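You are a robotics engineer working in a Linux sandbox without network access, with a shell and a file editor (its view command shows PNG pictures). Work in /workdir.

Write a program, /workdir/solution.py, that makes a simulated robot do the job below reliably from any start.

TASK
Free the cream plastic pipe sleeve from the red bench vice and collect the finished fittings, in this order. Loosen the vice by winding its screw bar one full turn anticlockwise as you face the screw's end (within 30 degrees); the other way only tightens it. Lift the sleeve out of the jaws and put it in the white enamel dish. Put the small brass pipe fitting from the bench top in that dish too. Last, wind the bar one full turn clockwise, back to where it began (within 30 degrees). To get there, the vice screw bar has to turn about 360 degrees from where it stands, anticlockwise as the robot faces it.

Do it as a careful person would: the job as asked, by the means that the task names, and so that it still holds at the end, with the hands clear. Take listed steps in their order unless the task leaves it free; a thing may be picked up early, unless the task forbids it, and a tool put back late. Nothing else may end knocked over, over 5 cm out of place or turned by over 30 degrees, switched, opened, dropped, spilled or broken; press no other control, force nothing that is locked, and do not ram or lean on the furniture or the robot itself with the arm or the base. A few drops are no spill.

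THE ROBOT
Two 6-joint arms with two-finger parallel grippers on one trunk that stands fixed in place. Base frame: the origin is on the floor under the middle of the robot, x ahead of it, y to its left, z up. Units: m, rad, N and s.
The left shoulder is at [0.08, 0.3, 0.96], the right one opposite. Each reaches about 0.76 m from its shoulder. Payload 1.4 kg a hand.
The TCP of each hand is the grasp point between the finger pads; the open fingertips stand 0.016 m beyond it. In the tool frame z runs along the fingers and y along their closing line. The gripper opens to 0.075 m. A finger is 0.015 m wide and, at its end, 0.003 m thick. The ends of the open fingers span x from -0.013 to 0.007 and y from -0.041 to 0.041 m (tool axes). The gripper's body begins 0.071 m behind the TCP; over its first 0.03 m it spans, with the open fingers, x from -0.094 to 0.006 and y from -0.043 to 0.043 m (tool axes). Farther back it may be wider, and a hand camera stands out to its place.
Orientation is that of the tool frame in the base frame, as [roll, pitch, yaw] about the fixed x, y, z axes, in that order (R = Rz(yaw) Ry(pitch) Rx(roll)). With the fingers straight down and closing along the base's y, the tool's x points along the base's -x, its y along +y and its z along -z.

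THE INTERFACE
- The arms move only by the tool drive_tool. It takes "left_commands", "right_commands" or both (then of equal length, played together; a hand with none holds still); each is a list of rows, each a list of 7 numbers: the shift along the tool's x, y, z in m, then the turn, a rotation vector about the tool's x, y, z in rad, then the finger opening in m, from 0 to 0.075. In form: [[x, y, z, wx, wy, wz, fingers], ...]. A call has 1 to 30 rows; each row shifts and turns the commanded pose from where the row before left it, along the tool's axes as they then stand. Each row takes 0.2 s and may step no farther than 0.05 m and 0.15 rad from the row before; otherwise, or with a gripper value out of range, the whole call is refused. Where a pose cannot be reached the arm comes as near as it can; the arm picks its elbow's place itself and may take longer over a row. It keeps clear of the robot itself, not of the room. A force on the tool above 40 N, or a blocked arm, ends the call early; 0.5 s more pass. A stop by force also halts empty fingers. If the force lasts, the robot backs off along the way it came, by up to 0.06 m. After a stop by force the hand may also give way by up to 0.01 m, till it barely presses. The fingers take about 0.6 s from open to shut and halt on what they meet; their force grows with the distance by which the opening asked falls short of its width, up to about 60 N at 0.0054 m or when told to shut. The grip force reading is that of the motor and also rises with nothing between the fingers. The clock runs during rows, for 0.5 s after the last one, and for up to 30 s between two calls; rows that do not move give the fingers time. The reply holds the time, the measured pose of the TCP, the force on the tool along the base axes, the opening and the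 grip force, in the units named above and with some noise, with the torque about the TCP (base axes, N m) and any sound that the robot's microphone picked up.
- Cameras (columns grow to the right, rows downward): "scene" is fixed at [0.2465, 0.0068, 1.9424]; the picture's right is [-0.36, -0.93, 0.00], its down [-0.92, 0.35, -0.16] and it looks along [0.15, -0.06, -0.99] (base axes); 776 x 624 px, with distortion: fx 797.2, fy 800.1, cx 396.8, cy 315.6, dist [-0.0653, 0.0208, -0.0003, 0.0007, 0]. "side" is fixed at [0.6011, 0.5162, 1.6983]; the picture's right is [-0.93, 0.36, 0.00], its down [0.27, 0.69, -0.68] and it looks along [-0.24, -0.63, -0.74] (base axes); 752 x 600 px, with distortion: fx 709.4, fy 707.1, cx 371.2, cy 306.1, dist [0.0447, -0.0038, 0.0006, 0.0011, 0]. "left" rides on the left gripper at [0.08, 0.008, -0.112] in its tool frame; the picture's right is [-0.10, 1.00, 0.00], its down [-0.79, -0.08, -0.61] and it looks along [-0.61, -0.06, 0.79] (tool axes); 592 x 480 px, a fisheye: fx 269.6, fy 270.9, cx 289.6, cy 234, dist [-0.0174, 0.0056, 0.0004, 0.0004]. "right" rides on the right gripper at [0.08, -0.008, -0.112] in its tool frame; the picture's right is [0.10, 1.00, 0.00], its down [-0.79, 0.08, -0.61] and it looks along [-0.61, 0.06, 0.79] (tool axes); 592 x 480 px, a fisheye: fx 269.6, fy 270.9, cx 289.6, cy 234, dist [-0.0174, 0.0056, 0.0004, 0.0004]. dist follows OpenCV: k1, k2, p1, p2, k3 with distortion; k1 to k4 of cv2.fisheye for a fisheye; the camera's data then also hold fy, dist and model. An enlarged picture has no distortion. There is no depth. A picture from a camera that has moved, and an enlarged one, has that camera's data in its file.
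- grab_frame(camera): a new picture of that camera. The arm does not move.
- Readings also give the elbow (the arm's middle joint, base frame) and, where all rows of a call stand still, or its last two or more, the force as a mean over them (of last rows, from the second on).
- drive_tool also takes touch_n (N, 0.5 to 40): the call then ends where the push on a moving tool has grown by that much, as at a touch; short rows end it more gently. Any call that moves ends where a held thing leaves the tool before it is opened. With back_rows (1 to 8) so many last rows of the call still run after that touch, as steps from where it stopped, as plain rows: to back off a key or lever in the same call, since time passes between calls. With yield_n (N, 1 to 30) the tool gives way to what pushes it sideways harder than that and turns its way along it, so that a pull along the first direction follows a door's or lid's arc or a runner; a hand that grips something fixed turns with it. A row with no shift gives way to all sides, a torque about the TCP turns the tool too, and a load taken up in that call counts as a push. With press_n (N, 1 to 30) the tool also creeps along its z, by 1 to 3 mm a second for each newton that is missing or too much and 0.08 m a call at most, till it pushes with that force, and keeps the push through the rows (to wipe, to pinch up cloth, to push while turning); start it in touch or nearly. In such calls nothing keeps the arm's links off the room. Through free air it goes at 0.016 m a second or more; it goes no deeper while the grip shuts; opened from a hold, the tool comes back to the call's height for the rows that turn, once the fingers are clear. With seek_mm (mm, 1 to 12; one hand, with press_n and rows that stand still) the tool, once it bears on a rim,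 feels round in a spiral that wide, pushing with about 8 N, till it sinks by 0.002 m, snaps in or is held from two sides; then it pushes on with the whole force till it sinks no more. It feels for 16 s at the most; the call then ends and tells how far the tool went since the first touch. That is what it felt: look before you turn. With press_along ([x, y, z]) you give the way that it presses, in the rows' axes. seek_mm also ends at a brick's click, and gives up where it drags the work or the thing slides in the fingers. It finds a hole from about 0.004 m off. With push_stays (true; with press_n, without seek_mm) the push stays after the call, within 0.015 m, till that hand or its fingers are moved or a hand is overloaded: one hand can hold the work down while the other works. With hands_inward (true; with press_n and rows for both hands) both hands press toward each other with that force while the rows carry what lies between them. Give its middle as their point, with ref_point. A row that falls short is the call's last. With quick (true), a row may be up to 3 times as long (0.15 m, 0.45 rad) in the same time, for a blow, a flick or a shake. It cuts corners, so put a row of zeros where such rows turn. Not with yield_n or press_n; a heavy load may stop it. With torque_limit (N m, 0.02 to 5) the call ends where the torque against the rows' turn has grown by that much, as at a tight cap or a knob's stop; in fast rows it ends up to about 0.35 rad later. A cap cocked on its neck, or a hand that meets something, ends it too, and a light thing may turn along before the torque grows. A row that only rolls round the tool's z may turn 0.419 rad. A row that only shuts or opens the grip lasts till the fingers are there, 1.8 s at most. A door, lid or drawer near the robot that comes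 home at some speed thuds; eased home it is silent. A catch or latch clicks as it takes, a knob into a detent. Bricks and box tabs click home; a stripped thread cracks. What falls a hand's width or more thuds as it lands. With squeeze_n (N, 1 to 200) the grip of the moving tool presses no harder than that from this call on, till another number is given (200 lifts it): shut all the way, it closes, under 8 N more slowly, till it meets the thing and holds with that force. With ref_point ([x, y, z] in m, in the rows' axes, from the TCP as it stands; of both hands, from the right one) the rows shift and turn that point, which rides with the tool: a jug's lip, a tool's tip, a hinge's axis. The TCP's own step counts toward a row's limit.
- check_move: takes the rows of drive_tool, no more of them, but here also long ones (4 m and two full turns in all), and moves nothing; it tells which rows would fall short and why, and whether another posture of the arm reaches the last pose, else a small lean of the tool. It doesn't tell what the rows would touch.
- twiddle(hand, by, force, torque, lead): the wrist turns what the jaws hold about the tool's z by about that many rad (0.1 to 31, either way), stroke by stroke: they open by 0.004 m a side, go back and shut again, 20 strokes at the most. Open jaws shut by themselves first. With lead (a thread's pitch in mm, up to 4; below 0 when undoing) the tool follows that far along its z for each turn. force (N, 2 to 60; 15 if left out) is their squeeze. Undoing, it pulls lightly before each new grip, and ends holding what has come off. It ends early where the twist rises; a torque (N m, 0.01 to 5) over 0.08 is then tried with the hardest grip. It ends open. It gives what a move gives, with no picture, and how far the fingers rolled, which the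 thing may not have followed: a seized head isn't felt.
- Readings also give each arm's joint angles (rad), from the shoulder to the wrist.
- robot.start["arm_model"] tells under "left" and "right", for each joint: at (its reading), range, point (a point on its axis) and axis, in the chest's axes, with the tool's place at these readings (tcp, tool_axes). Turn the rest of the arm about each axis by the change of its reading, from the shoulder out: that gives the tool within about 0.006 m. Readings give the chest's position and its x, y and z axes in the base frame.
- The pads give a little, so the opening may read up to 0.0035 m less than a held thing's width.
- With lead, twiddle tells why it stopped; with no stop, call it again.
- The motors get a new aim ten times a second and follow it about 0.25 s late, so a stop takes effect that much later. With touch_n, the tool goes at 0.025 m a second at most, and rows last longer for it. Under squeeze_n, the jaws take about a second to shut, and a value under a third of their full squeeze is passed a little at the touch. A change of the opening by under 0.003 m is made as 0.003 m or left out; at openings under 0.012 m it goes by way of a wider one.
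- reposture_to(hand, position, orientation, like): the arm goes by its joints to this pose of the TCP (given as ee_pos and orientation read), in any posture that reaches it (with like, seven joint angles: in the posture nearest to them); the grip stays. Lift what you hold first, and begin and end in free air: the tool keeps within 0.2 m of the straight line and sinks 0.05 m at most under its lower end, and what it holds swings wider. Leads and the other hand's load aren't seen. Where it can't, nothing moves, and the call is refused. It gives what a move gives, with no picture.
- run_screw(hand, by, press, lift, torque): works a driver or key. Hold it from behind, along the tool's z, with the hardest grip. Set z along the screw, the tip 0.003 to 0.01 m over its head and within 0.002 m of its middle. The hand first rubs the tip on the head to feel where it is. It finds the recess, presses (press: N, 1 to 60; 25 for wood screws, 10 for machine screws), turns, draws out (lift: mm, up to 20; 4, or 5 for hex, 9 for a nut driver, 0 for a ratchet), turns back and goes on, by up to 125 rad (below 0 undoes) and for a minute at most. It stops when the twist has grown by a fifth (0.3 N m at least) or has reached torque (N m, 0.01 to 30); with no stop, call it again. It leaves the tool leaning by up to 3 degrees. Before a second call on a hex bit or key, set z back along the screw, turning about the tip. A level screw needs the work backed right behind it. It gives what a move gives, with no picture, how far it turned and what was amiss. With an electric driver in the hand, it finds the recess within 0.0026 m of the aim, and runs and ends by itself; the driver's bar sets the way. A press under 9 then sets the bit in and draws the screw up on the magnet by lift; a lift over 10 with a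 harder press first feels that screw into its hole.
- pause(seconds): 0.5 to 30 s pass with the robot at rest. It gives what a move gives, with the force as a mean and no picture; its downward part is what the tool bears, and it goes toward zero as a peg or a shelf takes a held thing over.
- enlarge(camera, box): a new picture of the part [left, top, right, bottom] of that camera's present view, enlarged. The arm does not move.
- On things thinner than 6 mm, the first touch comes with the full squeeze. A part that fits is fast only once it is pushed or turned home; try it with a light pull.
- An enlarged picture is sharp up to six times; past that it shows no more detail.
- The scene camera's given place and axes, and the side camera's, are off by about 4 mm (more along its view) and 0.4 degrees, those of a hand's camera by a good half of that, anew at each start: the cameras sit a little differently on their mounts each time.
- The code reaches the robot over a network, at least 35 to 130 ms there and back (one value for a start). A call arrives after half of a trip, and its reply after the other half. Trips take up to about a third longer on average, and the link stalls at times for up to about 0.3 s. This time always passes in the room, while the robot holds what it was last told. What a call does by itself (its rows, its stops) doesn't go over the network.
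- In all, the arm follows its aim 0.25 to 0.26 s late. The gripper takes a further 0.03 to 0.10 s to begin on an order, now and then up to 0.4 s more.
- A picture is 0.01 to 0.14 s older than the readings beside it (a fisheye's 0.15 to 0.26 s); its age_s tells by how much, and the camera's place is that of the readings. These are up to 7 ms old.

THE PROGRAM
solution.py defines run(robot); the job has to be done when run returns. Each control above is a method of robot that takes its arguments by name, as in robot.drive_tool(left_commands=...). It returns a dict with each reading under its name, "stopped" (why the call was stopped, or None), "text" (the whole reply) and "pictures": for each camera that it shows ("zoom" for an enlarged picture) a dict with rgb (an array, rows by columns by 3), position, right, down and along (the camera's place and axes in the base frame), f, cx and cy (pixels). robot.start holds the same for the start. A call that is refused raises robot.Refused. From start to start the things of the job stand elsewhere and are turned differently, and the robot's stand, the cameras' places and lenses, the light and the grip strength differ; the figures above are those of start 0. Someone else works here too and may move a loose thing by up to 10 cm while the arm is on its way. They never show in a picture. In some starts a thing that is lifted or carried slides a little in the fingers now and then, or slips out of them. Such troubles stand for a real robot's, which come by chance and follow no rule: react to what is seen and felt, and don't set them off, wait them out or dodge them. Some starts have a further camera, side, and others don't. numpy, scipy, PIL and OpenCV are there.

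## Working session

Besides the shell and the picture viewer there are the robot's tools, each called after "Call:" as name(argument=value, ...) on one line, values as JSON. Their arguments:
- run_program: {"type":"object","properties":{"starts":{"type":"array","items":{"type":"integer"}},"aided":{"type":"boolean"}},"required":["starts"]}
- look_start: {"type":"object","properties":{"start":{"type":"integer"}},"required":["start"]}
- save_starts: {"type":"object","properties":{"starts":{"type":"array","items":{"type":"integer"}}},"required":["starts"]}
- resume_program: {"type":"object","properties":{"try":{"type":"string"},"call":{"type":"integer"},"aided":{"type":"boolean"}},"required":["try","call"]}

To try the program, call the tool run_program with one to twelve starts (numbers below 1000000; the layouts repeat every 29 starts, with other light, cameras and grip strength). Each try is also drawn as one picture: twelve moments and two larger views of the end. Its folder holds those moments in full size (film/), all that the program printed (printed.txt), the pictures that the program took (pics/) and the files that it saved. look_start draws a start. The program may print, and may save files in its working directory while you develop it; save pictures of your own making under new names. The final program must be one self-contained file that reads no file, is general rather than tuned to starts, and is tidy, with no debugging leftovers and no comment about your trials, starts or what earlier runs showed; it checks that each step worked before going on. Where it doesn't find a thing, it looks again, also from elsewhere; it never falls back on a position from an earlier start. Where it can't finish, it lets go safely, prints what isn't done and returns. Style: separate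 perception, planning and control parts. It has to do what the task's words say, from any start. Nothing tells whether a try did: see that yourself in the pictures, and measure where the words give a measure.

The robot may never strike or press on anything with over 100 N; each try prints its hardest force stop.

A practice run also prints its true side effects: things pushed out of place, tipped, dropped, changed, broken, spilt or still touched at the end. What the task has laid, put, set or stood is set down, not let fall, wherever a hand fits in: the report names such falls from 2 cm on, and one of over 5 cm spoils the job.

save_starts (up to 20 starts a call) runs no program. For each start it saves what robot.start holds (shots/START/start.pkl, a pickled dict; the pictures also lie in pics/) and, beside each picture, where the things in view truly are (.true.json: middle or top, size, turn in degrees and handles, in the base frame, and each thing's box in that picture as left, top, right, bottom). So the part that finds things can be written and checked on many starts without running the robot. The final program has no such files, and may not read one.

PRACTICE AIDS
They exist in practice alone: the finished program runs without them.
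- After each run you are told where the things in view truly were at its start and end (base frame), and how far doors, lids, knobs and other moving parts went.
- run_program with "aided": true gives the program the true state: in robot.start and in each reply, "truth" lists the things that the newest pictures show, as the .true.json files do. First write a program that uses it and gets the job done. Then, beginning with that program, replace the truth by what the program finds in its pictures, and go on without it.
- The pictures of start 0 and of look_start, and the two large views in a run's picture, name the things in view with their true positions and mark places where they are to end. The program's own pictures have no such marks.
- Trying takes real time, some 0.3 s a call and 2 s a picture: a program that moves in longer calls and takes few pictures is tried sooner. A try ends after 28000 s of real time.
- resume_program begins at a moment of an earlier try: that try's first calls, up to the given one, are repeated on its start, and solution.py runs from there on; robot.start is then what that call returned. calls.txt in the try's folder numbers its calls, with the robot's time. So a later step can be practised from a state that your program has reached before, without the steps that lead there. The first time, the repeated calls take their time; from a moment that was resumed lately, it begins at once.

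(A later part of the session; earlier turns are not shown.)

```bash
cd /workdir && cat src/b_see.py
```

```text
# ======================================================================================
# Perception
# ======================================================================================

class View:
    """A picture with its camera."""

    def __init__(self, picture):
        self.rgb = np.asarray(picture["rgb"])
        axes = np.column_stack([picture["right"], picture["down"], picture["along"]])
        self.pose = Pose(np.array(picture["position"], float), rotation(rotation_vector(axes)))
        self.focal = np.array([picture["f"], picture.get("fy", picture["f"])], float)
        self.centre = np.array([picture["cx"], picture["cy"]], float)
        self.dist = np.array(picture.get("dist", np.zeros(5)), float)
        self.fisheye = picture.get("model") == "fisheye"
        self.size = np.array(self.rgb.shape[1::-1])
        self.wood = None    # colour of the bench top, which stands in for light and colour cast
        self.hidden = np.zeros(self.rgb.shape[:2], np.uint8)
        if self.fisheye:
            self.hidden[:] = 1
            cv2.circle(self.hidden, tuple(map(int, self.centre)), int(1.08 * self.focal[0]), 0, -1)

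    def project(self, points):
        local, k = self.pose.inward(points), self.dist
        if self.fisheye:
            angle = np.arctan2(length(local[..., :2]), local[..., 2])
            bent = angle * np.polyval([*k[3::-1], 1], angle ** 2)
            return unit(local[..., :2]) * bent[..., None] * self.focal + self.centre
        x, y = (local[..., i] / np.maximum(local[..., 2], 0.01) for i in (0, 1))
        r2 = np.minimum(x * x + y * y, 1.5)
        gain = 1 + r2 * (k[0] + r2 * (k[1] + r2 * k[4]))
        bent = [x * gain + 2 * k[2] * x * y + k[3] * (r2 + 2 * x * x),
                y * gain + 2 * k[3] * x * y + k[2] * (r2 + 2 * y * y)]
        return np.stack(bent, axis=-1) * self.focal + self.centre

    def on_level(self, pixels, level):
        """Where the rays of these pixels meet a level plane."""
        plane = ((np.asarray(pixels, float) - self.centre) / self.focal).reshape(-1, 1, 2)
        undistort = cv2.fisheye.undistortPoints if self.fisheye else cv2.undistortPoints
        plane = undistort(plane, np.eye(3), self.dist)[:, 0]
        rays = np.column_stack([plane, np.ones(len(plane))]) @ self.pose.axes.T
        points = self.pose.position + rays * (level - self.pose.position[2]) / rays[:, 2:]
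        return points.reshape(np.shape(pixels)[:-1] + (3,))

    def scale_at(self, point):
        """Pixels to the metre."""
        local = self.pose.inward(point)
        return self.focal[0] / np.maximum(length(local) if self.fisheye else local[..., 2], 0.01)

    def hide(self, balls):
        """Leave out what these balls of the robot cover."""
        balls = balls[length(balls[:, :3] - self.pose.position) > 0.09]
        radii = (balls[:, 3] + 0.003) * self.scale_at(balls[:, :3])
        for pixel, radius in zip(self.project(balls[:, :3]), radii):
            cv2.circle(self.hidden, tuple(map(int, pixel)), int(radius), 1, -1)

    def sample(self, image, pixels):
        """Values of a one-channel image; NaN where the view shows nothing."""
        where = [pixels[..., 1], pixels[..., 0]]
        values = ndimage.map_coordinates(image, where, order=1, cval=np.nan)
        return np.where(ndimage.map_coordinates(self.hidden, where, order=0), np.nan, values)

    @cached_property
    def smooth(self):
        return cv2.GaussianBlur(self.rgb.astype(np.float32), (0, 0), 0.8)

    @cached_property
    def tints(self):
        return Tints(self.smooth, self.wood)


def red_paint(view):
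    r, g, b = cv2.split(view.smooth)
    return ramp((r - g - 1.5 * np.abs(g - b)) / (r + 15), 0, 0.4)


def wood_colour(view, vice):
    """The colour of the bench top, or None if this view shows too little of it."""
    grid = [[x, y, Vice.FOOT] for x in np.arange(*Vice.BENCH_X, 0.01)
            for y in np.arange(*Vice.BENCH_Y, 0.01)]
    pixels = view.project(vice.frame.outward(grid))
    colours = np.column_stack([view.sample(channel, pixels) for channel in cv2.split(view.smooth)])
    r, g, b = np.nan_to_num(colours).T
    brown = (r > 1.08 * g) & (r < 1.7 * g) & (g > 1.1 * b) & (g > 30)
    return np.median(colours[brown], axis=0).astype(np.float32) if brown.sum() > 30 else None


class Tints:
    """How much each pixel looks like brass, something white or bare wood, from 0 to 1."""

    def __init__(self, rgb, wood):
        red, self.green, self.blue = cv2.split(np.log((rgb + 5) / (wood + 5)))
        self.redder, self.yellower = red - self.green, self.green - self.blue

    @cached_property
    def brass(self):
        return ramp(self.yellower - 0.8 * np.abs(self.redder), 0.03, 0.36)

    @cached_property
    def pale(self):
        return ramp(self.blue, 0.25, 0.7) * ramp(self.yellower, -0.65, -0.5)

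    @cached_property
    def whitish(self):
        """Pale, or as colourless as a white thing in the shade."""
        return np.maximum(self.pale, 0.7 * ramp(self.yellower, -0.04, -0.2))

    def cream(self, enamel):
        """What is merely pale counts half, since glare bleaches cream."""
        yellower = cv2.GaussianBlur(self.yellower, (0, 0), 1.0)
        return np.maximum(0.5 * self.pale,
                          ramp(yellower - enamel, 0.02, 0.07) * ramp(yellower, 0.1, 0.0)
                          * ramp(self.redder, -0.02, -0.1) * ramp(self.blue, -0.3, 0.2))

    @cached_property
    def wood(self):
        return (ramp(np.abs(self.redder), 0.2, 0.1) * ramp(np.abs(self.yellower), 0.24, 0.14)
                * ramp(self.green, -1.2, -0.9))


def enamel_hue(view, dish):
    """How much yellower than wood the white of the dish looks."""
    hues = []
    if dish is not None:
        around = view.project(ring(dish.foot + 0.8 * Dish.RIM_HEIGHT * Z, Z, 0.05, 80))
        hues = view.sample(view.tints.yellower, around)[view.sample(view.tints.pale, around) > 0.5]
    return np.median(hues) if len(hues) else -0.32


class Outline:
    """Points along the outline of convex parts, save where screens may cover it."""

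    def __init__(self, view, parts, screens=()):
        self.view = view
        sight = unit(np.vstack(parts).mean(axis=0) - view.pose.position)
        across = unit(np.cross(view.pose.axes[:, 1], sight))
        eye = Pose(view.pose.position, np.column_stack([across, np.cross(sight, across), sight]))

        def flat(points):
            local = eye.inward(points)
            return view.focal[0] * local[:, :2] / np.maximum(local[:, 2:], 0.01)

        loops = [part[cv2.convexHull(flat(part).astype(np.float32), returnPoints=False)[:, 0]]
                 for part in [*parts, *screens]]
        loops = [np.vstack([loop, loop[:1]]) for loop in loops]
        spacing = max(2.0, np.ptp(flat(np.vstack(parts)), axis=0).max() / 70)
        points, tangents = [], []
        for loop in loops[:len(parts)]:
            run = np.append(0, np.cumsum(length(np.diff(flat(loop), axis=0))))
            marks = np.arange(spacing / 2, run[-1], spacing)
            along = np.column_stack([np.interp(marks, run, values) for values in loop.T])
            free = np.ones(len(marks), bool)
            for other in loops:
                if other is not loop:
                    corners = flat(other)
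                    outward = unit(np.diff(corners, axis=0)[:, ::-1] * [1, -1])
                    outside = flat(along) @ outward.T - np.sum(corners[:-1] * outward, axis=1)
                    free &= outside.max(axis=1) > 1
            points.append(along[free])
            tangents.append(unit(np.diff(loop, axis=0))[np.searchsorted(run, marks[free]) - 1])
        self.points = np.vstack(points)
        self.pixels = view.project(self.points)
        ahead = view.project(self.points + 1e-4 * np.vstack(tangents)) - self.pixels
        self.normals = unit(ahead[:, ::-1] * [1, -1])

    def best_shift(self, image, reach):
        """The pixel shift within reach that best parts bright inside from dark outside."""
        step = max(1.0, reach / 14)
        offsets = np.arange(-reach, reach + step / 2, step)
        shifts = np.stack(np.meshgrid(offsets, offsets), axis=-1).reshape(-1, 1, 2)
        inner, outer = (self.view.sample(image, self.pixels + shifts + side * self.normals)
                        for side in (-step - 1, step + 1))
        contrast = np.nan_to_num(inner - outer).mean(axis=1)
        return shifts[contrast.argmax(), 0], contrast.max()

    def edges(self, image, reach, shift):
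        """For each point: the nearest clear edge, whether there is one, whether it is in view."""
        offsets = np.arange(-reach - 2, reach + 2.1, 0.5)
        lines = (self.pixels + shift)[:, None] + offsets[:, None] * self.normals[:, None]
        profile = self.view.sample(image, lines)
        seen = ~np.isnan(profile).any(axis=1)
        drop, offsets = np.nan_to_num(profile[:, :-8] - profile[:, 8:]), offsets[4:-4]
        best = (drop * (1 - 0.3 * np.abs(offsets) / reach)).argmax(axis=1)
        strength = drop[np.arange(len(drop)), best]
        near = np.abs(offsets - offsets[best, None]) <= 2
        weights = near * np.maximum(drop - 0.5 * strength[:, None], 1e-6)
        offset = weights @ offsets / weights.sum(axis=1)
        return self.pixels + shift + offset[:, None] * self.normals, seen & (strength > 0.25), seen


@dataclass
class Fit:
    """A turn about a pivot, then a shift; match is the share of an outline that was found."""
    pivot: np.ndarray
    motion: np.ndarray
    covariance: np.ndarray = None
    match: float = 0.0

    @classmethod
    def expected(cls, pivot, shifts, turns):
        """No motion, give or take these three shifts and three turns."""
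        return cls(pivot, np.zeros(6), np.diag(np.maximum([*shifts, *turns], 1e-5) ** 2))

    @property
    def turning(self):
        return rotation(self.motion[3:])

    def doubt_at(self, point):
        """How far off a carried point is likely to be."""
        slopes = np.hstack([np.eye(3), np.cross(np.eye(3), point - self.pivot).T])
        return np.sqrt(np.linalg.eigvalsh(slopes @ self.covariance @ slopes.T).max())

    def carry(self, points):
        return (points - self.pivot) @ self.turning.T + self.pivot + self.motion[:3]


def fit_outline(view, image, parts, screens, prior, search):
    """Move a shape till its outline lies on the edge of a bright patch in the image.

    prior is what is known of that motion so far; search is how far to the side to look.
    """
    fit, pivot = replace(prior), prior.pivot
    stiffness = np.linalg.inv(prior.covariance)
    scale = view.scale_at(np.vstack(parts).mean(axis=0))
    tolerance = max(1.5, 0.001 * scale)

    def outline_now():
        return Outline(view, [fit.carry(p) for p in parts], [fit.carry(p) for p in screens])

    shift, _ = outline_now().best_shift(image, search * scale)
    for reach in np.round(tolerance * np.array([7, 5, 4, 3, 2, 2])):
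        outline = outline_now()
        edges, found, seen = outline.edges(image, reach, shift)
        if found.sum() < 10:
            return replace(prior, match=0.0)
        points = (outline.points[found] - pivot - fit.motion[:3]) @ fit.turning + pivot
        edges, normals, shift = edges[found], outline.normals[found], 0

        def misses(motion):
            return np.sum((view.project(Fit(pivot, motion).carry(points)) - edges) * normals, 1)

        for _ in range(5):
            miss = misses(fit.motion)
            slopes = np.array([misses(fit.motion + 1e-5 * e) - miss for e in np.eye(6)]) / 1e-5
            width = max(reach / 4, 1.5 * np.median(np.abs(miss)))
            weights = 12 / len(miss) / (width ** 2 + miss ** 2)
            pull = slopes @ (weights * miss) + stiffness @ (fit.motion - prior.motion)
            fit.covariance = np.linalg.inv((slopes * weights) @ slopes.T + stiffness)
            fit.motion = fit.motion - fit.covariance @ pull
        close = np.abs(misses(fit.motion)) < tolerance
        fit.match = close.sum() / max(seen.sum(), 0.5 * len(seen))
    change = fit.motion - prior.motion
    return fit if change @ stiffness @ change < 25 else replace(prior, match=0.0)


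def peaks(image, floor, apart, most):
    """(column, row) of the highest points above floor that lie this far apart."""
    image, found = np.nan_to_num(image).astype(np.float32), []
    while len(found) < most:
        _, top, _, place = cv2.minMaxLoc(image)
        if top <= floor:
            break
        found.append(place)
        cv2.circle(image, place, int(apart), floor - 1, -1)
    return found


def refine_vice(view, vice, search):
    prior = Fit.expected(vice.frame.outward(0.12 * X), [0.05, 0.05, 0.03], [0, 0, 0.2])
    fit = fit_outline(view, red_paint(view), vice.castings(), vice.steelwork(), prior, search)
    frame = Pose(fit.carry(vice.frame.position), fit.turning @ vice.frame.axes)
    return replace(vice, frame=frame), fit.match


def spot_vice(view, level):
    """The red thing near this level that looks most like the vice, and how well it matches."""
    paint = red_paint(view)
    scale = view.scale_at(view.on_level(view.centre, level))
    guesses = []
    for pixel in peaks(cv2.GaussianBlur(paint, (0, 0), 0.04 * scale), 0.2, 0.09 * scale, 5):
        middle = view.on_level(pixel, level)
        for yaw in np.arange(-90, 91, 7.5) * DEG:
            vice = Vice(Pose(middle - turn(Z, yaw) @ (0.13 * X), turn(Z, yaw)))
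            outline = Outline(view, vice.castings(), vice.steelwork())
            shift, contrast = outline.best_shift(paint, 0.06 * scale)
            vice.frame = vice.frame.moved(view.on_level(pixel + shift, level) - middle)
            guesses.append((contrast, vice))
    guesses.sort(key=lambda guess: -guess[0])
    fits = [refine_vice(view, vice, 0.015) for _, vice in guesses[:4]]
    return max(fits, key=lambda fit: fit[1], default=(None, 0.0))


class BenchPlan:
    """A view redrawn as a plan of the bench, to pick out things by colour and size."""
    CELL = 0.002

    def __init__(self, view, vice, height):
        self.view, self.vice = view, vice
        xs, ys = (np.arange(low - 0.04, high, self.CELL)
                  for low, high in (Vice.BENCH_X, Vice.BENCH_Y))
        grid = np.stack(np.meshgrid(xs, ys, Vice.FOOT + height), axis=-1)[:, :, 0]
        self.points = vice.frame.outward(grid)
        self.pixels = view.project(self.points)

    def redraw(self, image):
        return self.view.sample(image, self.pixels).astype(np.float32)

    def places(self, response, floor, apart, most):
        """The highest points of a response that lie over the bench."""
        response = np.where(self.vice.beyond_bench(self.points) < 0.005, response, floor)
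        return [self.points[row, column]
                for column, row in peaks(response, floor, apart / self.CELL, most)]

    def patches(self, image, radius, floor, most):
        """Middles of round patches of this radius."""
        cells = radius / self.CELL
        reach = int(1.6 * cells)
        away = np.hypot(*np.mgrid[-reach:reach + 1, -reach:reach + 1]) / cells
        disc, surround = away < 0.9, (away > 1.25) & (away < 1.6)
        kernel = disc / disc.sum() - surround / surround.sum()
        response = cv2.filter2D(np.nan_to_num(self.redraw(image)), -1, kernel,
                                borderType=cv2.BORDER_CONSTANT)
        return self.places(response, floor, 1.6 * radius, most)


def unexplained(view, bench):
    """1 in the pixels that show none of the things of the job, else 0."""
    parts = bench.vice.castings() + bench.vice.steelwork()
    for thing in bench.loose_things():
        parts += thing.parts()
    mask = np.ones(view.hidden.shape, np.float32)
    for part in parts:
        corners = cv2.convexHull(view.project(part).astype(np.int32))
        cv2.fillConvexPoly(mask, corners, 0)
        cv2.polylines(mask, [corners], True, 0, 7)
    return mask


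def find_bulbs(view, bench):
    """White blobs as wide as a bulb's globe, also where they are only partly in view."""
    plan = BenchPlan(view, bench.vice, Bench.BULB_MIDDLE)
    pale = plan.redraw(view.tints.pale * unexplained(view, bench))
    depth = ndimage.distance_transform_edt(~(pale < 0.5)) * plan.CELL
    solid = ndimage.binary_erosion(pale > 0.5, iterations=4)
    return plan.places(depth * solid, 0.019, 1.5 * Bench.BULB_RADIUS, 8)


def find_clutter(view, bench):
    plan = BenchPlan(view, bench.vice, 0.01)
    covered = plan.redraw((1 - view.tints.wood) * unexplained(view, bench)) > 0.7
    covered &= bench.vice.beyond_bench(plan.points) < -0.02
    return plan.points[::3, ::3][ndimage.binary_opening(covered, iterations=3)[::3, ::3]]


def refine_dish(view, dish):
    prior = Fit.expected(dish.foot, [0.05, 0.05, 0.008 * view.fisheye], [0, 0, 0])
    fit = fit_outline(view, view.tints.pale, dish.parts(), [], prior, 0.025)
    return Dish(fit.carry(dish.foot)), fit.match


def resting(view, kind, place):
    """The ways in which a fitting that seems to lie at this place may lie or stand."""
    upright = view.on_level(view.project(place), place[2] + kind.span / 2 - kind.radius)
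    return [Fitting(kind, upright, Z),
            *(Fitting(kind, place, axis) for axis in turn(Z, np.arange(0, 180, 15) * DEG) @ X)]


def refine_fitting(view, image, guesses, search):
    """The best of these guesses, laid on a bright patch of the image, and how well it matches."""
    for reach in view.scale_at(guesses[0].centre) * np.array([search, 0.008]):
        shifts, contrasts = zip(*(Outline(view, guess.parts()).best_shift(image, reach)
                                  for guess in guesses))
        best = np.argmax(contrasts)
        pixel = view.project(guesses[best].centre) + shifts[best]
        guesses = [replace(g, centre=view.on_level(pixel, g.centre[2])) for g in guesses]
    guess = guesses[best]
    prior = Fit.expected(guess.centre, [0.02, 0.02, 0], [0, 0, 0.3])
    fit = fit_outline(view, image, guess.parts(), [], prior, 0.004)
    return Fitting(guess.kind, fit.carry(guess.centre), fit.turning @ guess.axis), fit.match


def read_bar(view, vice, doubt):
    """By how much the bar stands anticlockwise of where it is thought to, and how clearly."""
    hub = vice.slide.position
    errors = np.arange(-doubt, doubt, 0.5 * DEG)
    radii = np.concatenate([side * np.linspace(0.02, 0.066, 24) for side in (-1, 1)])
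    spokes = vice.spoke(vice.bar_angle + errors)[:, None]
    middles = hub + radii[:, None] * spokes
    across = unit(np.cross(spokes, hub - view.pose.position))
    shades = cv2.split(np.log(view.smooth + 20))

    def colour(offset):
        pixels = view.project(middles + offset * Vice.BAR_RADIUS * across)
        return np.stack([view.sample(shade, pixels) for shade in shades], axis=-1)

    first, second = (ramp(length(colour(0.7 * side) - colour(1.3 * side)), 0.03, 0.35)
                     for side in (-1, 1))
    grey = ramp(np.ptp(colour(0), axis=-1), 0.5, 0.2)
    evidence = (first + second) / 2 * (0.3 + 0.7 * grey)
    score = np.nansum(evidence, axis=1) / np.maximum(np.sum(~np.isnan(evidence), axis=1), 24)
    score = ndimage.gaussian_filter1d(score, 1.5)
    return errors[score.argmax()], score.max()


class Eyes:
    """Takes the pictures, keeps the map up to date and places the hands on it."""
    GOOD_MATCH, SURE_MATCH = 0.5, 0.65

    def __init__(self, robot, hands):
        self.robot, self.hands = robot, hands
        self.fixed = [name for name in ("scene", "side") if name in robot.start["pictures"]]
        self.shifts = {name: np.zeros(3) for name in self.fixed}
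        self.woods = {}
        self.left_at = {}       # where a fitting should be, as far as the robot knows
        self.bench = None

    def view(self, camera, box=None):
        if box is None:
            view = View(self.robot.grab_frame(camera=camera)["pictures"][camera])
        else:
            view = View(self.robot.enlarge(camera=camera, box=box)["pictures"]["zoom"])
        if camera in self.fixed:
            view.pose = view.pose.moved(self.shifts[camera])
        else:
            view.pose = self.hands[camera].pose.riding(view.pose, self.hands[camera].reading)
        for hand in self.hands.values():
            view.hide(hand.balls())
        if self.bench is not None:
            wood = None if box else wood_colour(view, self.bench.vice)
            if wood is not None:
                self.woods[camera] = wood
            view.wood = self.woods.get(camera, self.woods.get("scene"))
        return view

    def close_up(self, camera, view, point, reach):
        """An enlarged view of the surroundings of a point; a hand's camera is close enough."""
        if camera not in self.fixed:
            return view
        half = min(reach * view.scale_at(point), view.size.min() / 2)
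        middle = np.clip(view.project(point), half, view.size - half)
        return self.view(camera, [int(value) for value in (*(middle - half), *(middle + half))])

    def best(self, fits):
        """The first thing that matches very well, else the best that matches well, or None."""
        best, best_match = None, self.GOOD_MATCH
        for thing, match in fits:
            if match > best_match:
                best, best_match = thing, match
            if match > self.SURE_MATCH:
                break
        return best

    def find_vice(self):
        """Begin the map, from the first fixed camera that shows the vice."""
        for camera in self.fixed:
            view = self.view(camera)
            vice, _ = spot_vice(view, self.robot.start["chest position"][2])
            if vice is not None:
                near = self.close_up(camera, view, vice.frame.outward(0.11 * X), 0.16)
                vice = self.best([refine_vice(near, vice, 0.01)])
            if vice is not None:
                self.bench = Bench(vice)
                self.left_at[SLEEVE] = vice.frame.outward(Vice.JAW_TOP)
                return True
        return False

    def note_obstacles(self, view):
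        """Take over what the view shows of them, and keep those that it does not show."""
        bench = self.bench

        def renewed(old, new):
            old = np.reshape(old, (-1, 3))
            return [*old[np.isnan(view.sample(view.smooth[..., 0], view.project(old)))], *new]

        bench.bulbs = renewed(bench.bulbs, find_bulbs(view, bench))
        bench.clutter = renewed(bench.clutter, find_clutter(view, bench))

    def mapped(self, kinds):
        return self.bench.dish is not None and all(kind in self.bench.fittings for kind in kinds)

    def look_over(self, kinds):
        """Map the dish and these fittings afresh with the fixed cameras."""
        self.bench.dish = None
        for kind in kinds:
            self.bench.fittings.pop(kind, None)
        for camera in self.fixed:
            if not self.mapped(kinds):
                self.survey(camera, kinds)

    def survey(self, camera, kinds):
        """Add the dish and these fittings to the map, where they are missing from it."""
        bench, view = self.bench, self.view(camera)
        if camera != "scene":
            self.align(camera, view)
        if bench.dish is None:
            bench.dish = self.find_dish(view)
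        for kind, find in ((SLEEVE, self.find_sleeve), (NIPPLE, self.find_nipple)):
            if kind in kinds and kind not in bench.fittings:
                fitting = find(camera, view)
                if fitting is not None:
                    bench.fittings[kind] = fitting
        if camera == "scene":
            self.note_obstacles(view)

    def align(self, camera, view):
        """Bring another camera's view into line with the map, by the vice."""
        turns = [0.04 * view.fisheye] * 3
        fit = self.fit(view, self.bench.vice, Fit.expected(view.pose.position, [0.012] * 3, turns))
        if fit.match > self.GOOD_MATCH:
            view.pose = view.pose.after(-fit.motion)
            if camera in self.fixed:
                self.shifts[camera] -= fit.motion[:3]

    def dish_has_moved(self, hand):
        """Find the dish again, also with the camera of the hand that has come to it."""
        bench, before = self.bench, self.bench.dish
        self.look_over([])
        if bench.dish is None:
            self.survey(hand.side, [])
        if bench.dish is None:
            bench.dish = before
            raise Setback("the dish is not seen")
        return before.off_centre(bench.dish.foot) > 0.008

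    def find_dish(self, view):
        plan = BenchPlan(view, self.bench.vice, Dish.RIM_HEIGHT)
        return self.best(refine_dish(view, Dish(rim - Dish.RIM_HEIGHT * Z))
                         for rim in plan.patches(view.tints.pale, Dish.RIM_RADIUS, 0.3, 3))

    def find_nipple(self, camera, view):
        def at_rest(place):
            """In the dish it may lie any way or partly hidden, so its colour is proof there."""
            near = self.close_up(camera, view, place, 0.11)
            fitting, match = refine_fitting(near, near.tints.brass, resting(near, NIPPLE, place),
                                            0.012)
            return fitting, 1.0 if self.bench.in_dish(fitting) else match

        plan = BenchPlan(view, self.bench.vice, NIPPLE.radius)
        return self.best(map(at_rest, plan.patches(view.tints.brass, 0.016, 0.2, 5)))

    def find_sleeve(self, camera, view):
        """Other pale things match it in part, so only where it was left will a fair match do."""
        for sleeve, match in self.sleeve_candidates(camera, view):
            expected = length(sleeve.centre - self.left_at.get(SLEEVE, np.inf)) < 0.06
            if match > (0.42 if expected else 0.72):
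                return sleeve
        return None

    def sleeve_candidates(self, camera, view):
        """Best fits on the jaws, in the dish, on the bench top and down between the jaws."""
        vice, dish = self.bench.vice, self.bench.dish
        enamel = enamel_hue(view, dish)
        wedged = Fitting(SLEEVE, vice.frame.outward(Vice.JAW_TOP) + 0.5 * SLEEVE.radius * Z,
                         vice.frame.axes @ unit(X + Z))
        near = self.close_up(camera, view, wedged.centre, 0.11)
        yield refine_fitting(near, near.tints.cream(enamel), [wedged], 0.05)

        places = [] if dish is None else [dish.foot + (Dish.FLOOR_HEIGHT + SLEEVE.radius) * Z]
        strays = view.tints.cream(enamel) * unexplained(view, self.bench)
        places += BenchPlan(view, vice, SLEEVE.radius).patches(strays, 0.022, 0.5, 4)
        places.append(vice.frame.outward(Vice.THROAT) + SLEEVE.radius * Z)
        for place in places:
            near = self.close_up(camera, view, place, 0.11)
            yield refine_fitting(near, near.tints.cream(enamel), resting(near, SLEEVE, place), 0.04)

    def fit(self, view, thing, prior):
        """How a thing of the map has to move to lie where this view shows it."""
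        bench = self.bench
        if thing is None or view.pose.inward(bench.middle_of(thing))[2] < 0.03:
            return replace(prior, match=0.0)
        search = 0.012 + 3 * prior.doubt_at(bench.middle_of(thing))
        if thing is bench.vice:
            screens = [part for other in bench.loose_things() for part in other.parts()]
            return fit_outline(view, red_paint(view), thing.castings(),
                               thing.steelwork() + screens, prior, search)
        image = view.tints.brass if thing is bench.fittings.get(NIPPLE) else view.tints.whitish
        return fit_outline(view, image, thing.parts(), [], prior, search)

    def place_hand(self, hand, target):
        """Correct the hand's place on the map by how its camera sees landmarks and the target.

        Gives the corrected view, or None if the target is not where the map has it.
        """
        view, tool, arm = self.view(hand.side), hand.pose, hand.arm
        arm.forget(0.1)
        known = Fit(tool.position, np.zeros(6), arm.tool_doubt(hand.reading))
        map_doubt = Fit.expected(tool.position, [0.002] * 3, [0.008] * 3).covariance
        for thing in (self.bench.vice, self.bench.dish, target):
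            fit = self.fit(view, thing, replace(known, covariance=known.covariance + map_doubt))
            seen = fit.match > (self.GOOD_MATCH if thing is target else self.SURE_MATCH)
            if seen:
                known = fit
            if thing is target:
                break
        arm.learn(hand.reading, -known.motion, known.covariance)
        if not seen:
            arm.forget(0.7)
            return None
        view.pose = hand.pose.riding(view.pose, tool)
        return view
```

```bash
cd /workdir && cat src/e_control.py src/f_job.py src/z_debug.py
```

```text
# ======================================================================================
# Control
# ======================================================================================

class Slip(Setback):
    """The fingers have closed further on what they held."""


class Hand:
    """Drives one arm to poses on the map."""
    BRISK, STEADY, GENTLE = 0.03, 0.02, 0.008   # longest shift in a row
    LONGEST_TURN, WIDEST = 0.11, 0.075

    def __init__(self, robot, side):
        self.robot, self.side, self.arm = robot, side, Arm(robot.start, side)
        self.reading, self.width = self.readings(robot.start)
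        self.command, self.opening = self.reading, min(self.width, self.WIDEST)
        self.load = None            # the fitting in the fingers, in the tool frame
        self.least_width = 0.0      # fingers closer than this have lost what they held

    def readings(self, reply):
        axes = Rotation.from_euler("xyz", reply[f"{self.side}_orientation"]).as_matrix()
        return Pose(np.array(reply[f"{self.side}_ee_pos"]), axes), reply[f"{self.side}_width"]

    @property
    def pose(self):
        return self.arm.on_map(self.reading)

    @property
    def aim(self):
        return self.arm.on_map(self.command)

    def balls(self):
        balls = gripper_balls(self.width)
        if self.load is not None:
            balls = np.vstack([balls, [*self.load.centre, 0.6 * self.load.kind.span]])
        return self.arm.balls(self.arm.solve(self.pose[None])[0], balls)[0]

    def rows_to(self, command):
        """The step from the last commanded pose to this one, in parts if it is too long."""
        motion, begin = self.command.motion_to(command), self.command
        parts = int(max(length(motion[:3]) / 0.045, length(motion[3:]) / 0.145)) + 1
        for part in range(1, parts + 1):
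            command = begin.after(motion * part / parts)
            step = self.command.motion_to(command).reshape(2, 3) @ self.command.axes
            self.command = command
            yield [*step.ravel().tolist(), float(self.opening)]

    def send(self, commands, **options):
        pending = (row for command in commands for row in self.rows_to(command))
        while rows := list(islice(pending, 30)):
            reply = self.robot.drive_tool(**{f"{self.side}_commands": rows}, **options)
            self.reading, self.width = self.readings(reply)
            if reply["stopped"]:
                self.command = self.reading
            self.check_grip()
            if reply["stopped"]:
                raise (Slip if "left the tool" in reply["stopped"] else Setback)(reply["stopped"])

    def paced(self, path, pace):
        """One pose for each row, out of a dense row of poses, easing in and out."""
        turns = rotation_vector(path.axes[1:] @ np.swapaxes(path.axes[:-1], 1, 2))
        run = np.cumsum(np.maximum(length(np.diff(path.position, axis=0)) / pace,
                                   length(turns) / self.LONGEST_TURN))
        strides = np.array([0.3, 0.6, *np.ones(max(int(run[-1]) - 1, 0)), 0.6, 0.35, 0.15])
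        marks = np.searchsorted(run, np.cumsum(strides)[:-1] / strides.sum() * run[-1])
        return [path[mark] for mark in (*marks, -1)]

    def follow(self, path, pace):
        """Go along a dense row of poses, and on after a slip if the thing is still held."""
        path = self.arm.readings_for(path)
        for _ in range(6):
            try:
                return self.send(self.paced(path, pace))
            except Slip:
                apart = (length(path.position - self.reading.position)
                         + 0.1 * length(rotation_vector(path.axes @ self.reading.axes.T)))
                path = path[apart[:-1].argmin():]
        raise Setback("it keeps slipping")

    def move_by(self, motion, pace=GENTLE):
        self.follow(self.aim.after(np.outer(np.linspace(0, 1, 300), motion)), pace)

    def shift_by(self, shift):
        self.move_by(np.append(shift, np.zeros(3)))

    def reach(self, goal, tolerance=0.002):
        """Go straight to the goal, then make up for what the soft joints leave wanting."""
        self.move_by(self.pose.motion_to(goal))
        for _ in range(3):
            miss = self.pose.motion_to(goal)
            if length(miss[:3]) < tolerance:
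                return
            self.move_by(miss * min(0.8, 0.005 / length(miss[:3])))
        if length(goal.position - self.pose.position) > 0.015:
            self.move_by(self.aim.motion_to(self.pose))
            raise Setback(f"the {self.side} hand is held up")

    def open_to(self, opening):
        self.opening, self.load, self.least_width = min(opening, self.WIDEST), None, 0.0
        self.send([self.command])

    def grip(self, force, least_width):
        self.opening, self.least_width = 0.0, least_width
        self.send([self.command], squeeze_n=force)

    def check_grip(self):
        if self.width < self.least_width:
            self.load, self.least_width = None, 0.0
            raise Setback("it is not in the fingers")


# ======================================================================================
# Job
# ======================================================================================

class Job:
    ATTEMPTS = 8
    ANGLE_TOLERANCE = 14 * DEG

    def __init__(self, robot):
        self.hands = {side: Hand(robot, side) for side in ("right", "left")}
        self.eyes = Eyes(robot, self.hands)
        self.overhead = np.array(robot.start["pictures"]["scene"]["position"])
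        self.bar_touched = False
        self.doubted_places = []

    @property
    def bench(self):
        return self.eyes.bench

    def other(self, hand):
        return next(other for other in self.hands.values() if other is not hand)

    def nearest_hand(self, point):
        return min(self.hands.values(), key=lambda hand: length(hand.arm.base - point))

    def obstacles(self, hand, after=None):
        return Obstacles(self.bench, self.other(hand).balls(), after)

    def travel(self, hand, goal):
        route = plan_route(hand.arm, self.obstacles(hand), hand.aim, goal, hand.width, hand.load)
        hand.follow(route, Hand.BRISK if hand.load is None else Hand.STEADY)

    def rest_hands(self):
        for hand in self.hands.values():
            rest = plan_rest(hand.arm, self.bench.vice, self.overhead)
            if length(rest.position - hand.pose.position) > 0.06:
                self.travel(hand, rest)

    def get_ready(self):
        """Map what the hands leave in view, take them away, map it all, and place the hands."""
        if not self.eyes.find_vice():
            for hand in self.hands.values():
                hand.shift_by(0.08 * flattened(hand.arm.base - hand.pose.position, Z))
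            if not self.eyes.find_vice():
                raise Setback("the vice is not seen")
        self.eyes.look_over([SLEEVE, NIPPLE])
        self.rest_hands()
        self.eyes.find_vice()
        self.eyes.look_over([SLEEVE, NIPPLE])
        for hand in self.hands.values():
            self.look_out(hand, self.bench.vice.frame.outward([0.13, 0.06, 0]))
            self.eyes.place_hand(hand, self.bench.dish or self.bench.vice)
            self.rest_hands()

    def look_out(self, hand, point):
        self.travel(hand, plan_lookout(hand.arm, self.obstacles(hand), point))

    def search_for(self, kinds):
        """Look with the hands out of the way, and then from each hand over the bench."""
        self.rest_hands()
        self.eyes.look_over([SLEEVE, NIPPLE])
        for hand, across in zip(self.hands.values(), (0.1, 0.4)):
            if not self.eyes.mapped(kinds):
                self.look_out(hand, self.bench.vice.frame.outward([0.22, across, Vice.FOOT]))
                for camera in (*self.eyes.fixed, hand.side):
                    self.eyes.survey(camera, kinds)
                self.rest_hands()
        if not self.eyes.mapped(kinds):
            missing = [kind.name for kind in kinds if kind not in self.bench.fittings]
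            raise Setback(f"the {(missing or ['dish'])[0]} is not seen")

    def wind(self, goal):
        """Wind the screw, stroke by stroke, till it is seen to stand at this turn."""
        vice = self.bench.vice
        self.rest_hands()
        _, crank, hand = min(((*plan_crank(hand.arm, self.obstacles(hand), vice), hand)
                              for hand in self.hands.values()), key=lambda plan: plan[0])
        for _ in range(self.ATTEMPTS):
            try:
                hand.open_to(Crank.OPENING)
                self.make_stroke(hand, crank, goal)
                self.sight_bar(hand)
                if abs(goal - vice.wound) < self.ANGLE_TOLERANCE:
                    return
            except Setback as setback:
                print(f"Winding: {setback}.")
        raise Setback(f"the bar stands at {vice.wound / DEG:.0f} degrees")

    def sight_bar(self, hand):
        """Place the hand by the vice and read the bar, from farther back if need be."""
        vice = self.bench.vice
        for _ in range(3):
            view = self.eyes.place_hand(hand, vice)
            error, clarity = read_bar(view, vice, np.pi / 2) if view else (0, 0)
            if clarity > 0.55:
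                if self.bar_touched:
                    vice.wound += error
                else:
                    vice.first_angle += error
                return
            hand.shift_by(0.01 * Z - 0.015 * hand.pose.axes[:, 2])
        raise Setback("the screw bar is not seen")

    def make_stroke(self, hand, crank, goal):
        vice = self.bench.vice
        expected = crank.handy_end(goal)
        end_of_bar = expected - vice.bar_angle
        self.travel(hand, crank.poses(expected, 1.2 * Crank.BACK))
        self.sight_bar(hand)
        begin = vice.bar_angle + end_of_bar
        if abs(goal - vice.wound) < self.ANGLE_TOLERANCE or abs(begin - expected) > 15 * DEG:
            return
        hand.reach(crank.poses(begin, 0.7 * Crank.BACK), 0.004)
        self.bar_touched = True
        try:
            hand.reach(crank.poses(begin))
            hand.grip(Crank.SQUEEZE, Vice.BAR_RADIUS)
            if hand.width > 4 * Vice.BAR_RADIUS:
                raise Setback("the fingers have met something other than the bar")
            hand.follow(crank.stroke(begin, goal), Hand.GENTLE)
        finally:
            vice.wound += crank.angle_of(hand.pose.position) - begin
            hand.open_to(Crank.OPENING)
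            hand.shift_by(-Crank.BACK * crank.pointing)

    def collect(self, kinds):
        """Bring the fittings to the dish, anew after any mishap, till they are seen to lie there."""
        for attempt in range(self.ATTEMPTS + 1):
            self.search_for(kinds)
            outside = [fitting for fitting in map(self.bench.fittings.get, kinds)
                       if not self.bench.in_dish(fitting)]
            if not outside:
                return
            if attempt < self.ATTEMPTS:
                self.carry(outside[0])
        raise Setback(f"the {outside[0].kind.name} has not reached the dish")

    def carry(self, fitting):
        hand, grasp, direct = self.choose_grasp(fitting)
        try:
            self.pick(hand, grasp, fitting)
            if direct:
                self.put_in_dish(hand, grasp)
            else:
                self.put_on_bench(hand, grasp, self.other(hand))
        except Setback as setback:
            print(f"Collecting the {fitting.kind.name}: {setback}.")
            self.let_go(hand, grasp)
            hand.arm.forget(0.5)

    def choose_grasp(self, fitting):
        """A hand, its grasp, and whether it reaches the dish or must leave that to the other."""
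        plans = []
        for hand in self.hands.values():
            obstacles = self.obstacles(hand, fitting.kind)
            for by_ends in (False,) if fitting.kind.hollow else (False, True):
                cost, grasp = plan_grasp(hand.arm, obstacles, fitting, by_ends)
                if cost < HOPELESS:
                    plans.append((cost + self.way_into_dish(hand, grasp)[0], hand, grasp, True))
                    if hand is not self.nearest_hand(self.bench.dish.foot):
                        plans.append((cost + HOPELESS / 2, hand, grasp, False))
        if not plans:
            raise Setback(f"neither hand can take the {fitting.kind.name}")
        return min(plans, key=lambda plan: plan[0])[1:]

    def way_into_dish(self, hand, grasp):
        kind, nipple, next_arm = grasp.load.kind, self.bench.fittings.get(NIPPLE), None
        if kind is SLEEVE and nipple is not None:
            next_arm = self.nearest_hand(nipple.centre).arm
        return plan_into_dish(hand.arm, self.obstacles(hand, kind), grasp, next_arm)

    def pick(self, hand, grasp, fitting):
        """If the hand's camera has missed the fitting here before, it is steered by the dish."""
        visit, kind, bench = grasp.visit, fitting.kind, self.bench
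        doubted = any(length(fitting.centre - place) < 0.005 for place in self.doubted_places)
        landmark = bench.dish if doubted else fitting
        if fitting.centre[2] > bench.vice.frame.position[2]:
            landmark = bench.vice
        hand.open_to(grasp.opening)
        self.travel(hand, visit.back(STAND_OFF))
        for goal, tolerance in ((visit.back(0.5 * STAND_OFF), 0.008), (visit.pose, 0.002)):
            if not self.eyes.place_hand(hand, landmark) and not doubted:
                self.doubted_places.append(fitting.centre)
                raise Setback("it is not seen where it was")
            hand.reach(goal, tolerance)
        del bench.fittings[kind]
        self.eyes.left_at.pop(kind, None)
        hand.grip(kind.squeeze, kind.body_radius)
        hand.load = grasp.load
        hand.shift_by(STAND_OFF * visit.away)

    def put_in_dish(self, hand, grasp):
        """Before the hand goes down, one camera or another has to see that the dish is there."""
        for _ in range(3):
            cost, visit, fitting = self.way_into_dish(hand, grasp)
            if cost > HOPELESS:
                raise Setback("the dish is out of reach")
            self.travel(hand, visit.back(STAND_OFF))
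            if not self.eyes.place_hand(hand, self.bench.dish):
                if self.eyes.dish_has_moved(hand):
                    continue
                self.eyes.place_hand(hand, self.bench.dish)
            return self.set_down(hand, visit, fitting)
        raise Setback("the dish is not seen where it was")

    def put_on_bench(self, hand, grasp, next_hand):
        _, visit, fitting = plan_onto_bench(hand.arm, self.obstacles(hand), grasp, next_hand.arm)
        self.travel(hand, visit.back(STAND_OFF))
        self.set_down(hand, visit, fitting)

    def set_down(self, hand, visit, fitting):
        hand.reach(visit.back(0.3 * STAND_OFF), 0.008)
        with suppress(Setback):     # so near the end, a stop means that it has touched down
            hand.reach(visit.pose, 0.003)
        hand.open_to(hand.width + 0.014)
        self.bench.fittings[fitting.kind] = fitting
        self.eyes.left_at[fitting.kind] = fitting.centre
        hand.shift_by(STAND_OFF * visit.away)

    def let_go(self, hand, grasp):
        """Draw back from a mishap, and lay down on the bench what is still held."""
        with suppress(Setback):
            if hand.load is None:
                hand.open_to(grasp.opening)
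            hand.shift_by(0.03 * Z)
        if hand.load is not None:
            self.put_on_bench(hand, grasp, hand)


def run(robot):
    job = Job(robot)
    steps = [("find the vice", job.get_ready),
             ("loosen the vice", lambda: job.wind(2 * np.pi)),
             ("put the sleeve in the dish", lambda: job.collect([SLEEVE])),
             ("put the brass fitting in the dish", lambda: job.collect([SLEEVE, NIPPLE])),
             ("wind the bar back", lambda: job.wind(0.0)),
             ("take the hands clear", job.rest_hands)]
    for number, (_, step) in enumerate(steps):
        try:
            step()
        except (Setback, robot.Refused) as trouble:
            print(f"Not done: {', '.join(name for name, _ in steps[number:])} ({trouble}).")
            if job.bench is not None:
                with suppress(Setback, robot.Refused):
                    job.rest_hands()
            return


# ---- development hook ----
import time as _t, pickle as _pk, traceback as _tb
np.set_printoptions(precision=1,suppress=True,linewidth=200)
_L=open('log.txt','w'); _S={'clock':0,'T':{},'n':0,'job':None,'k':0}
def _log(*a): print('%5.1f #%d'%(_S['clock'],_S['n']),*a,file=_L,flush=True)
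def _truth(r):
    for t in r.get('truth') or []: _S['T'][t['name']]=t
def _tv(name):
    T=_S['T']
    if name not in T or 'b' not in _S: return None
    return 1000*(np.array(T[name]['centre'])-_S['b'])@_S['V']
class _R:
    def __init__(s,r):
        s._r=r; s.start=r.start; s.Refused=r.Refused; _truth(r.start); T=_S['T']
        if 'pvc sleeve' in T:
            b=np.array(T['vice screw bar']['centre']); _S['b']=b; _S['V']=turn(Z,np.arctan2(*(T['pvc sleeve']['centre']-b)[1::-1]))
    def __getattr__(s,n):
        def f(**k):
            _S['n']+=1; r=getattr(s._r,n)(**k); _S['clock']=r.get('clock',_S['clock']); _truth(r); _S['r']=r
            if n=='drive_tool':
                x=[l[:260] for l in r['text'].split('\n') if not l.startswith(('left_','right_','chest','clock')) and 'allow a turn' not in l and l.strip()]
                if x: _log('TEXT',x)
            return r
        return f
def _wrap(o,name,after=None,before=None):
    f=o[name] if isinstance(o,dict) else getattr(o,name)
    def g(*a,**k):
        if before: before(*a,**k)
        r=f(*a,**k)
        if after: after(r,*a,**k)
        return r
    o.__setitem__(name,g) if isinstance(o,dict) else setattr(o,name,g)
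def _vf(p): return 1000*_S['job'].bench.vice.frame.inward(p)
def _sent(r,h,c,**k):
    m=h.command.motion_to(h.reading); _log('   send',h.side[0],len(c),'at',_vf(h.pose.position) if _S['job'].bench else '','err',m[:3]*1000,m[3:]/DEG,'f',np.array(_S['r'][h.side+'_ft_force']),'w %.4f'%h.width)
_wrap(Hand,'send',_sent)
_wrap(Hand,'reach',lambda r,h,g,*a:_log('  reach miss',h.pose.motion_to(g)*[1e3,1e3,1e3,57,57,57]))
def _fit(f,view,image,parts,screens,prior,search):
    _S['fit']=f; _S.setdefault('ms',[]).append('%.2f'%f.match)
    if view.fisheye or view.focal[0]>1300:
        
        if not hasattr(view,'im'): view.im=view.rgb[:,:,::-1].copy(); view.im[view.hidden>0]//=2
        im=view.im
        for ps,sc,c in ((parts,screens,(255,128,0)),([f.carry(p) for p in parts],[f.carry(p) for p in screens],(0,255,0))):
            for p in Outline(view,ps,sc).pixels: cv2.circle(im,tuple(map(int,np.round(p))),1,c,-1)
        cv2.putText(im,'%d'%_S['n'],(5,im.shape[0]-10),0,.8,(0,255,255),2); cv2.imwrite('fit%03d.jpg'%_S['n'],im)
_wrap(globals(),'fit_outline',_fit)
def _viewed(v,e,cam,box=None):
    b=e.bench
    if b: _pk.dump(dict(cam=cam,zoom=box is not None,png=cv2.imencode('.png',v.rgb)[1],focal=v.focal,centre=v.centre,dist=v.dist,fisheye=v.fisheye,pose=(v.pose.position,v.pose.axes),hidden=cv2.imencode('.png',v.hidden)[1],vice=(b.vice.frame.position,b.vice.frame.axes,b.vice.first_angle,b.vice.wound),dish=None if b.dish is None else b.dish.foot,fit={k.name:(f.centre,f.axis) for k,f in b.fittings.items()},T=dict(_S['T']),b=_S.get('b'),V=_S.get('V'),lm=_S.pop('lm',None),tool=(e.hands[cam].pose.position,e.hands[cam].pose.axes) if cam in e.hands else None),open('view%03d.pkl'%_S['n'],'wb'))
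_wrap(Eyes,'view',_viewed)
def _nm(l): return l.kind.name if isinstance(l,Fitting) else type(l).__name__
_wrap(Eyes,'place_hand',lambda r,e,h,l,*a:_log(' PLACE' if r else ' NOPLACE',h.side,_nm(l),'/'.join(_S['ms']),_S['fit'].motion*[1e3,1e3,1e3,57,57,57],'err',h.reading.motion_to(h.pose)*[1e3,1e3,1e3,57,57,57]),lambda e,h,l,*a:_S.update(lm=_nm(l),ms=[]))
_wrap(globals(),'read_bar',lambda r,v,vice,*d:_log(' BAR thought %.1f read %.1f clarity %.2f true %.1f'%(vice.bar_angle/DEG,(vice.bar_angle+r[0])/DEG,r[1],_S['T'].get('vice screw bar',{}).get('now',np.nan)-2160)))
def _surv(r,e,cam,*a):
    b=e.bench; A=b.vice.frame.axes
    _log('SURVEY',cam,'dish',b.dish and _vf(b.dish.foot+.018*Z),_tv('enamel dish'),*[x for k,n in ((SLEEVE,'pvc sleeve'),(NIPPLE,'brass nipple')) for x in ('|',k.name,*((_vf(b.fittings[k].centre),b.fittings[k].axis@A) if k in b.fittings else ['NONE']),_tv(n),_S['T'].get(n,{}).get('tilt'))],'bulbs',len(b.bulbs),'clutter',len(b.clutter))
_wrap(Eyes,'survey',_surv)
_wrap(Eyes,'find_vice',lambda r,e:_log('VICE',r,e.bench and e.bench.vice.frame.position*1e3,e.bench and (e.bench.vice.frame.position-_S.get('b',np.nan))*1e3))
def _tl(p): return 'tilt %d incl %d'%(np.degrees(np.arccos(np.clip(-p.axes[2,2],-1,1))),np.degrees(np.arcsin(p.axes[2,1])))
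_wrap(globals(),'plan_grasp',lambda r,arm,o,f,e:_log(' grasp','LR'[int(arm.base[1]<0)],e,'%.1f'%r[0],_tl(r[1].visit.pose),r[1].load.centre*1e3))
for _n in ('plan_into_dish','plan_onto_bench'): _wrap(globals(),_n,lambda r,arm,*a,_n=_n:_log(' ',_n,'LR'[int(arm.base[1]<0)],'%.1f'%r[0],_tl(r[1].pose),_vf(r[2].centre),r[2].axis))
_wrap(globals(),'plan_crank',lambda r,arm,o,v:_log(' crank','LR'[int(arm.base[1]<0)],'%.1f'%r[0],100*r[1].pointing@v.frame.axes))
for _n in ('wind','collect','pick','put_in_dish','put_on_bench','let_go','make_stroke','search_for'): _wrap(Job,_n,None,lambda j,*a,_n=_n:_log('==',_n,getattr(a[0],'side',getattr(a[0],'name',''))))
_wrap(Job,'__init__',None,lambda j,r:_S.update(job=j))
_wrap(Setback,'__init__',None,lambda s,m:_log('SETBACK',m))
_run=run
def run(robot):
    t=_t.process_time()
    try: _run(_R(robot))
    except Exception: _log('CRASH',_tb.format_exc()); raise
    _log('END cpu %.0f'%(_t.process_time()-t))
```

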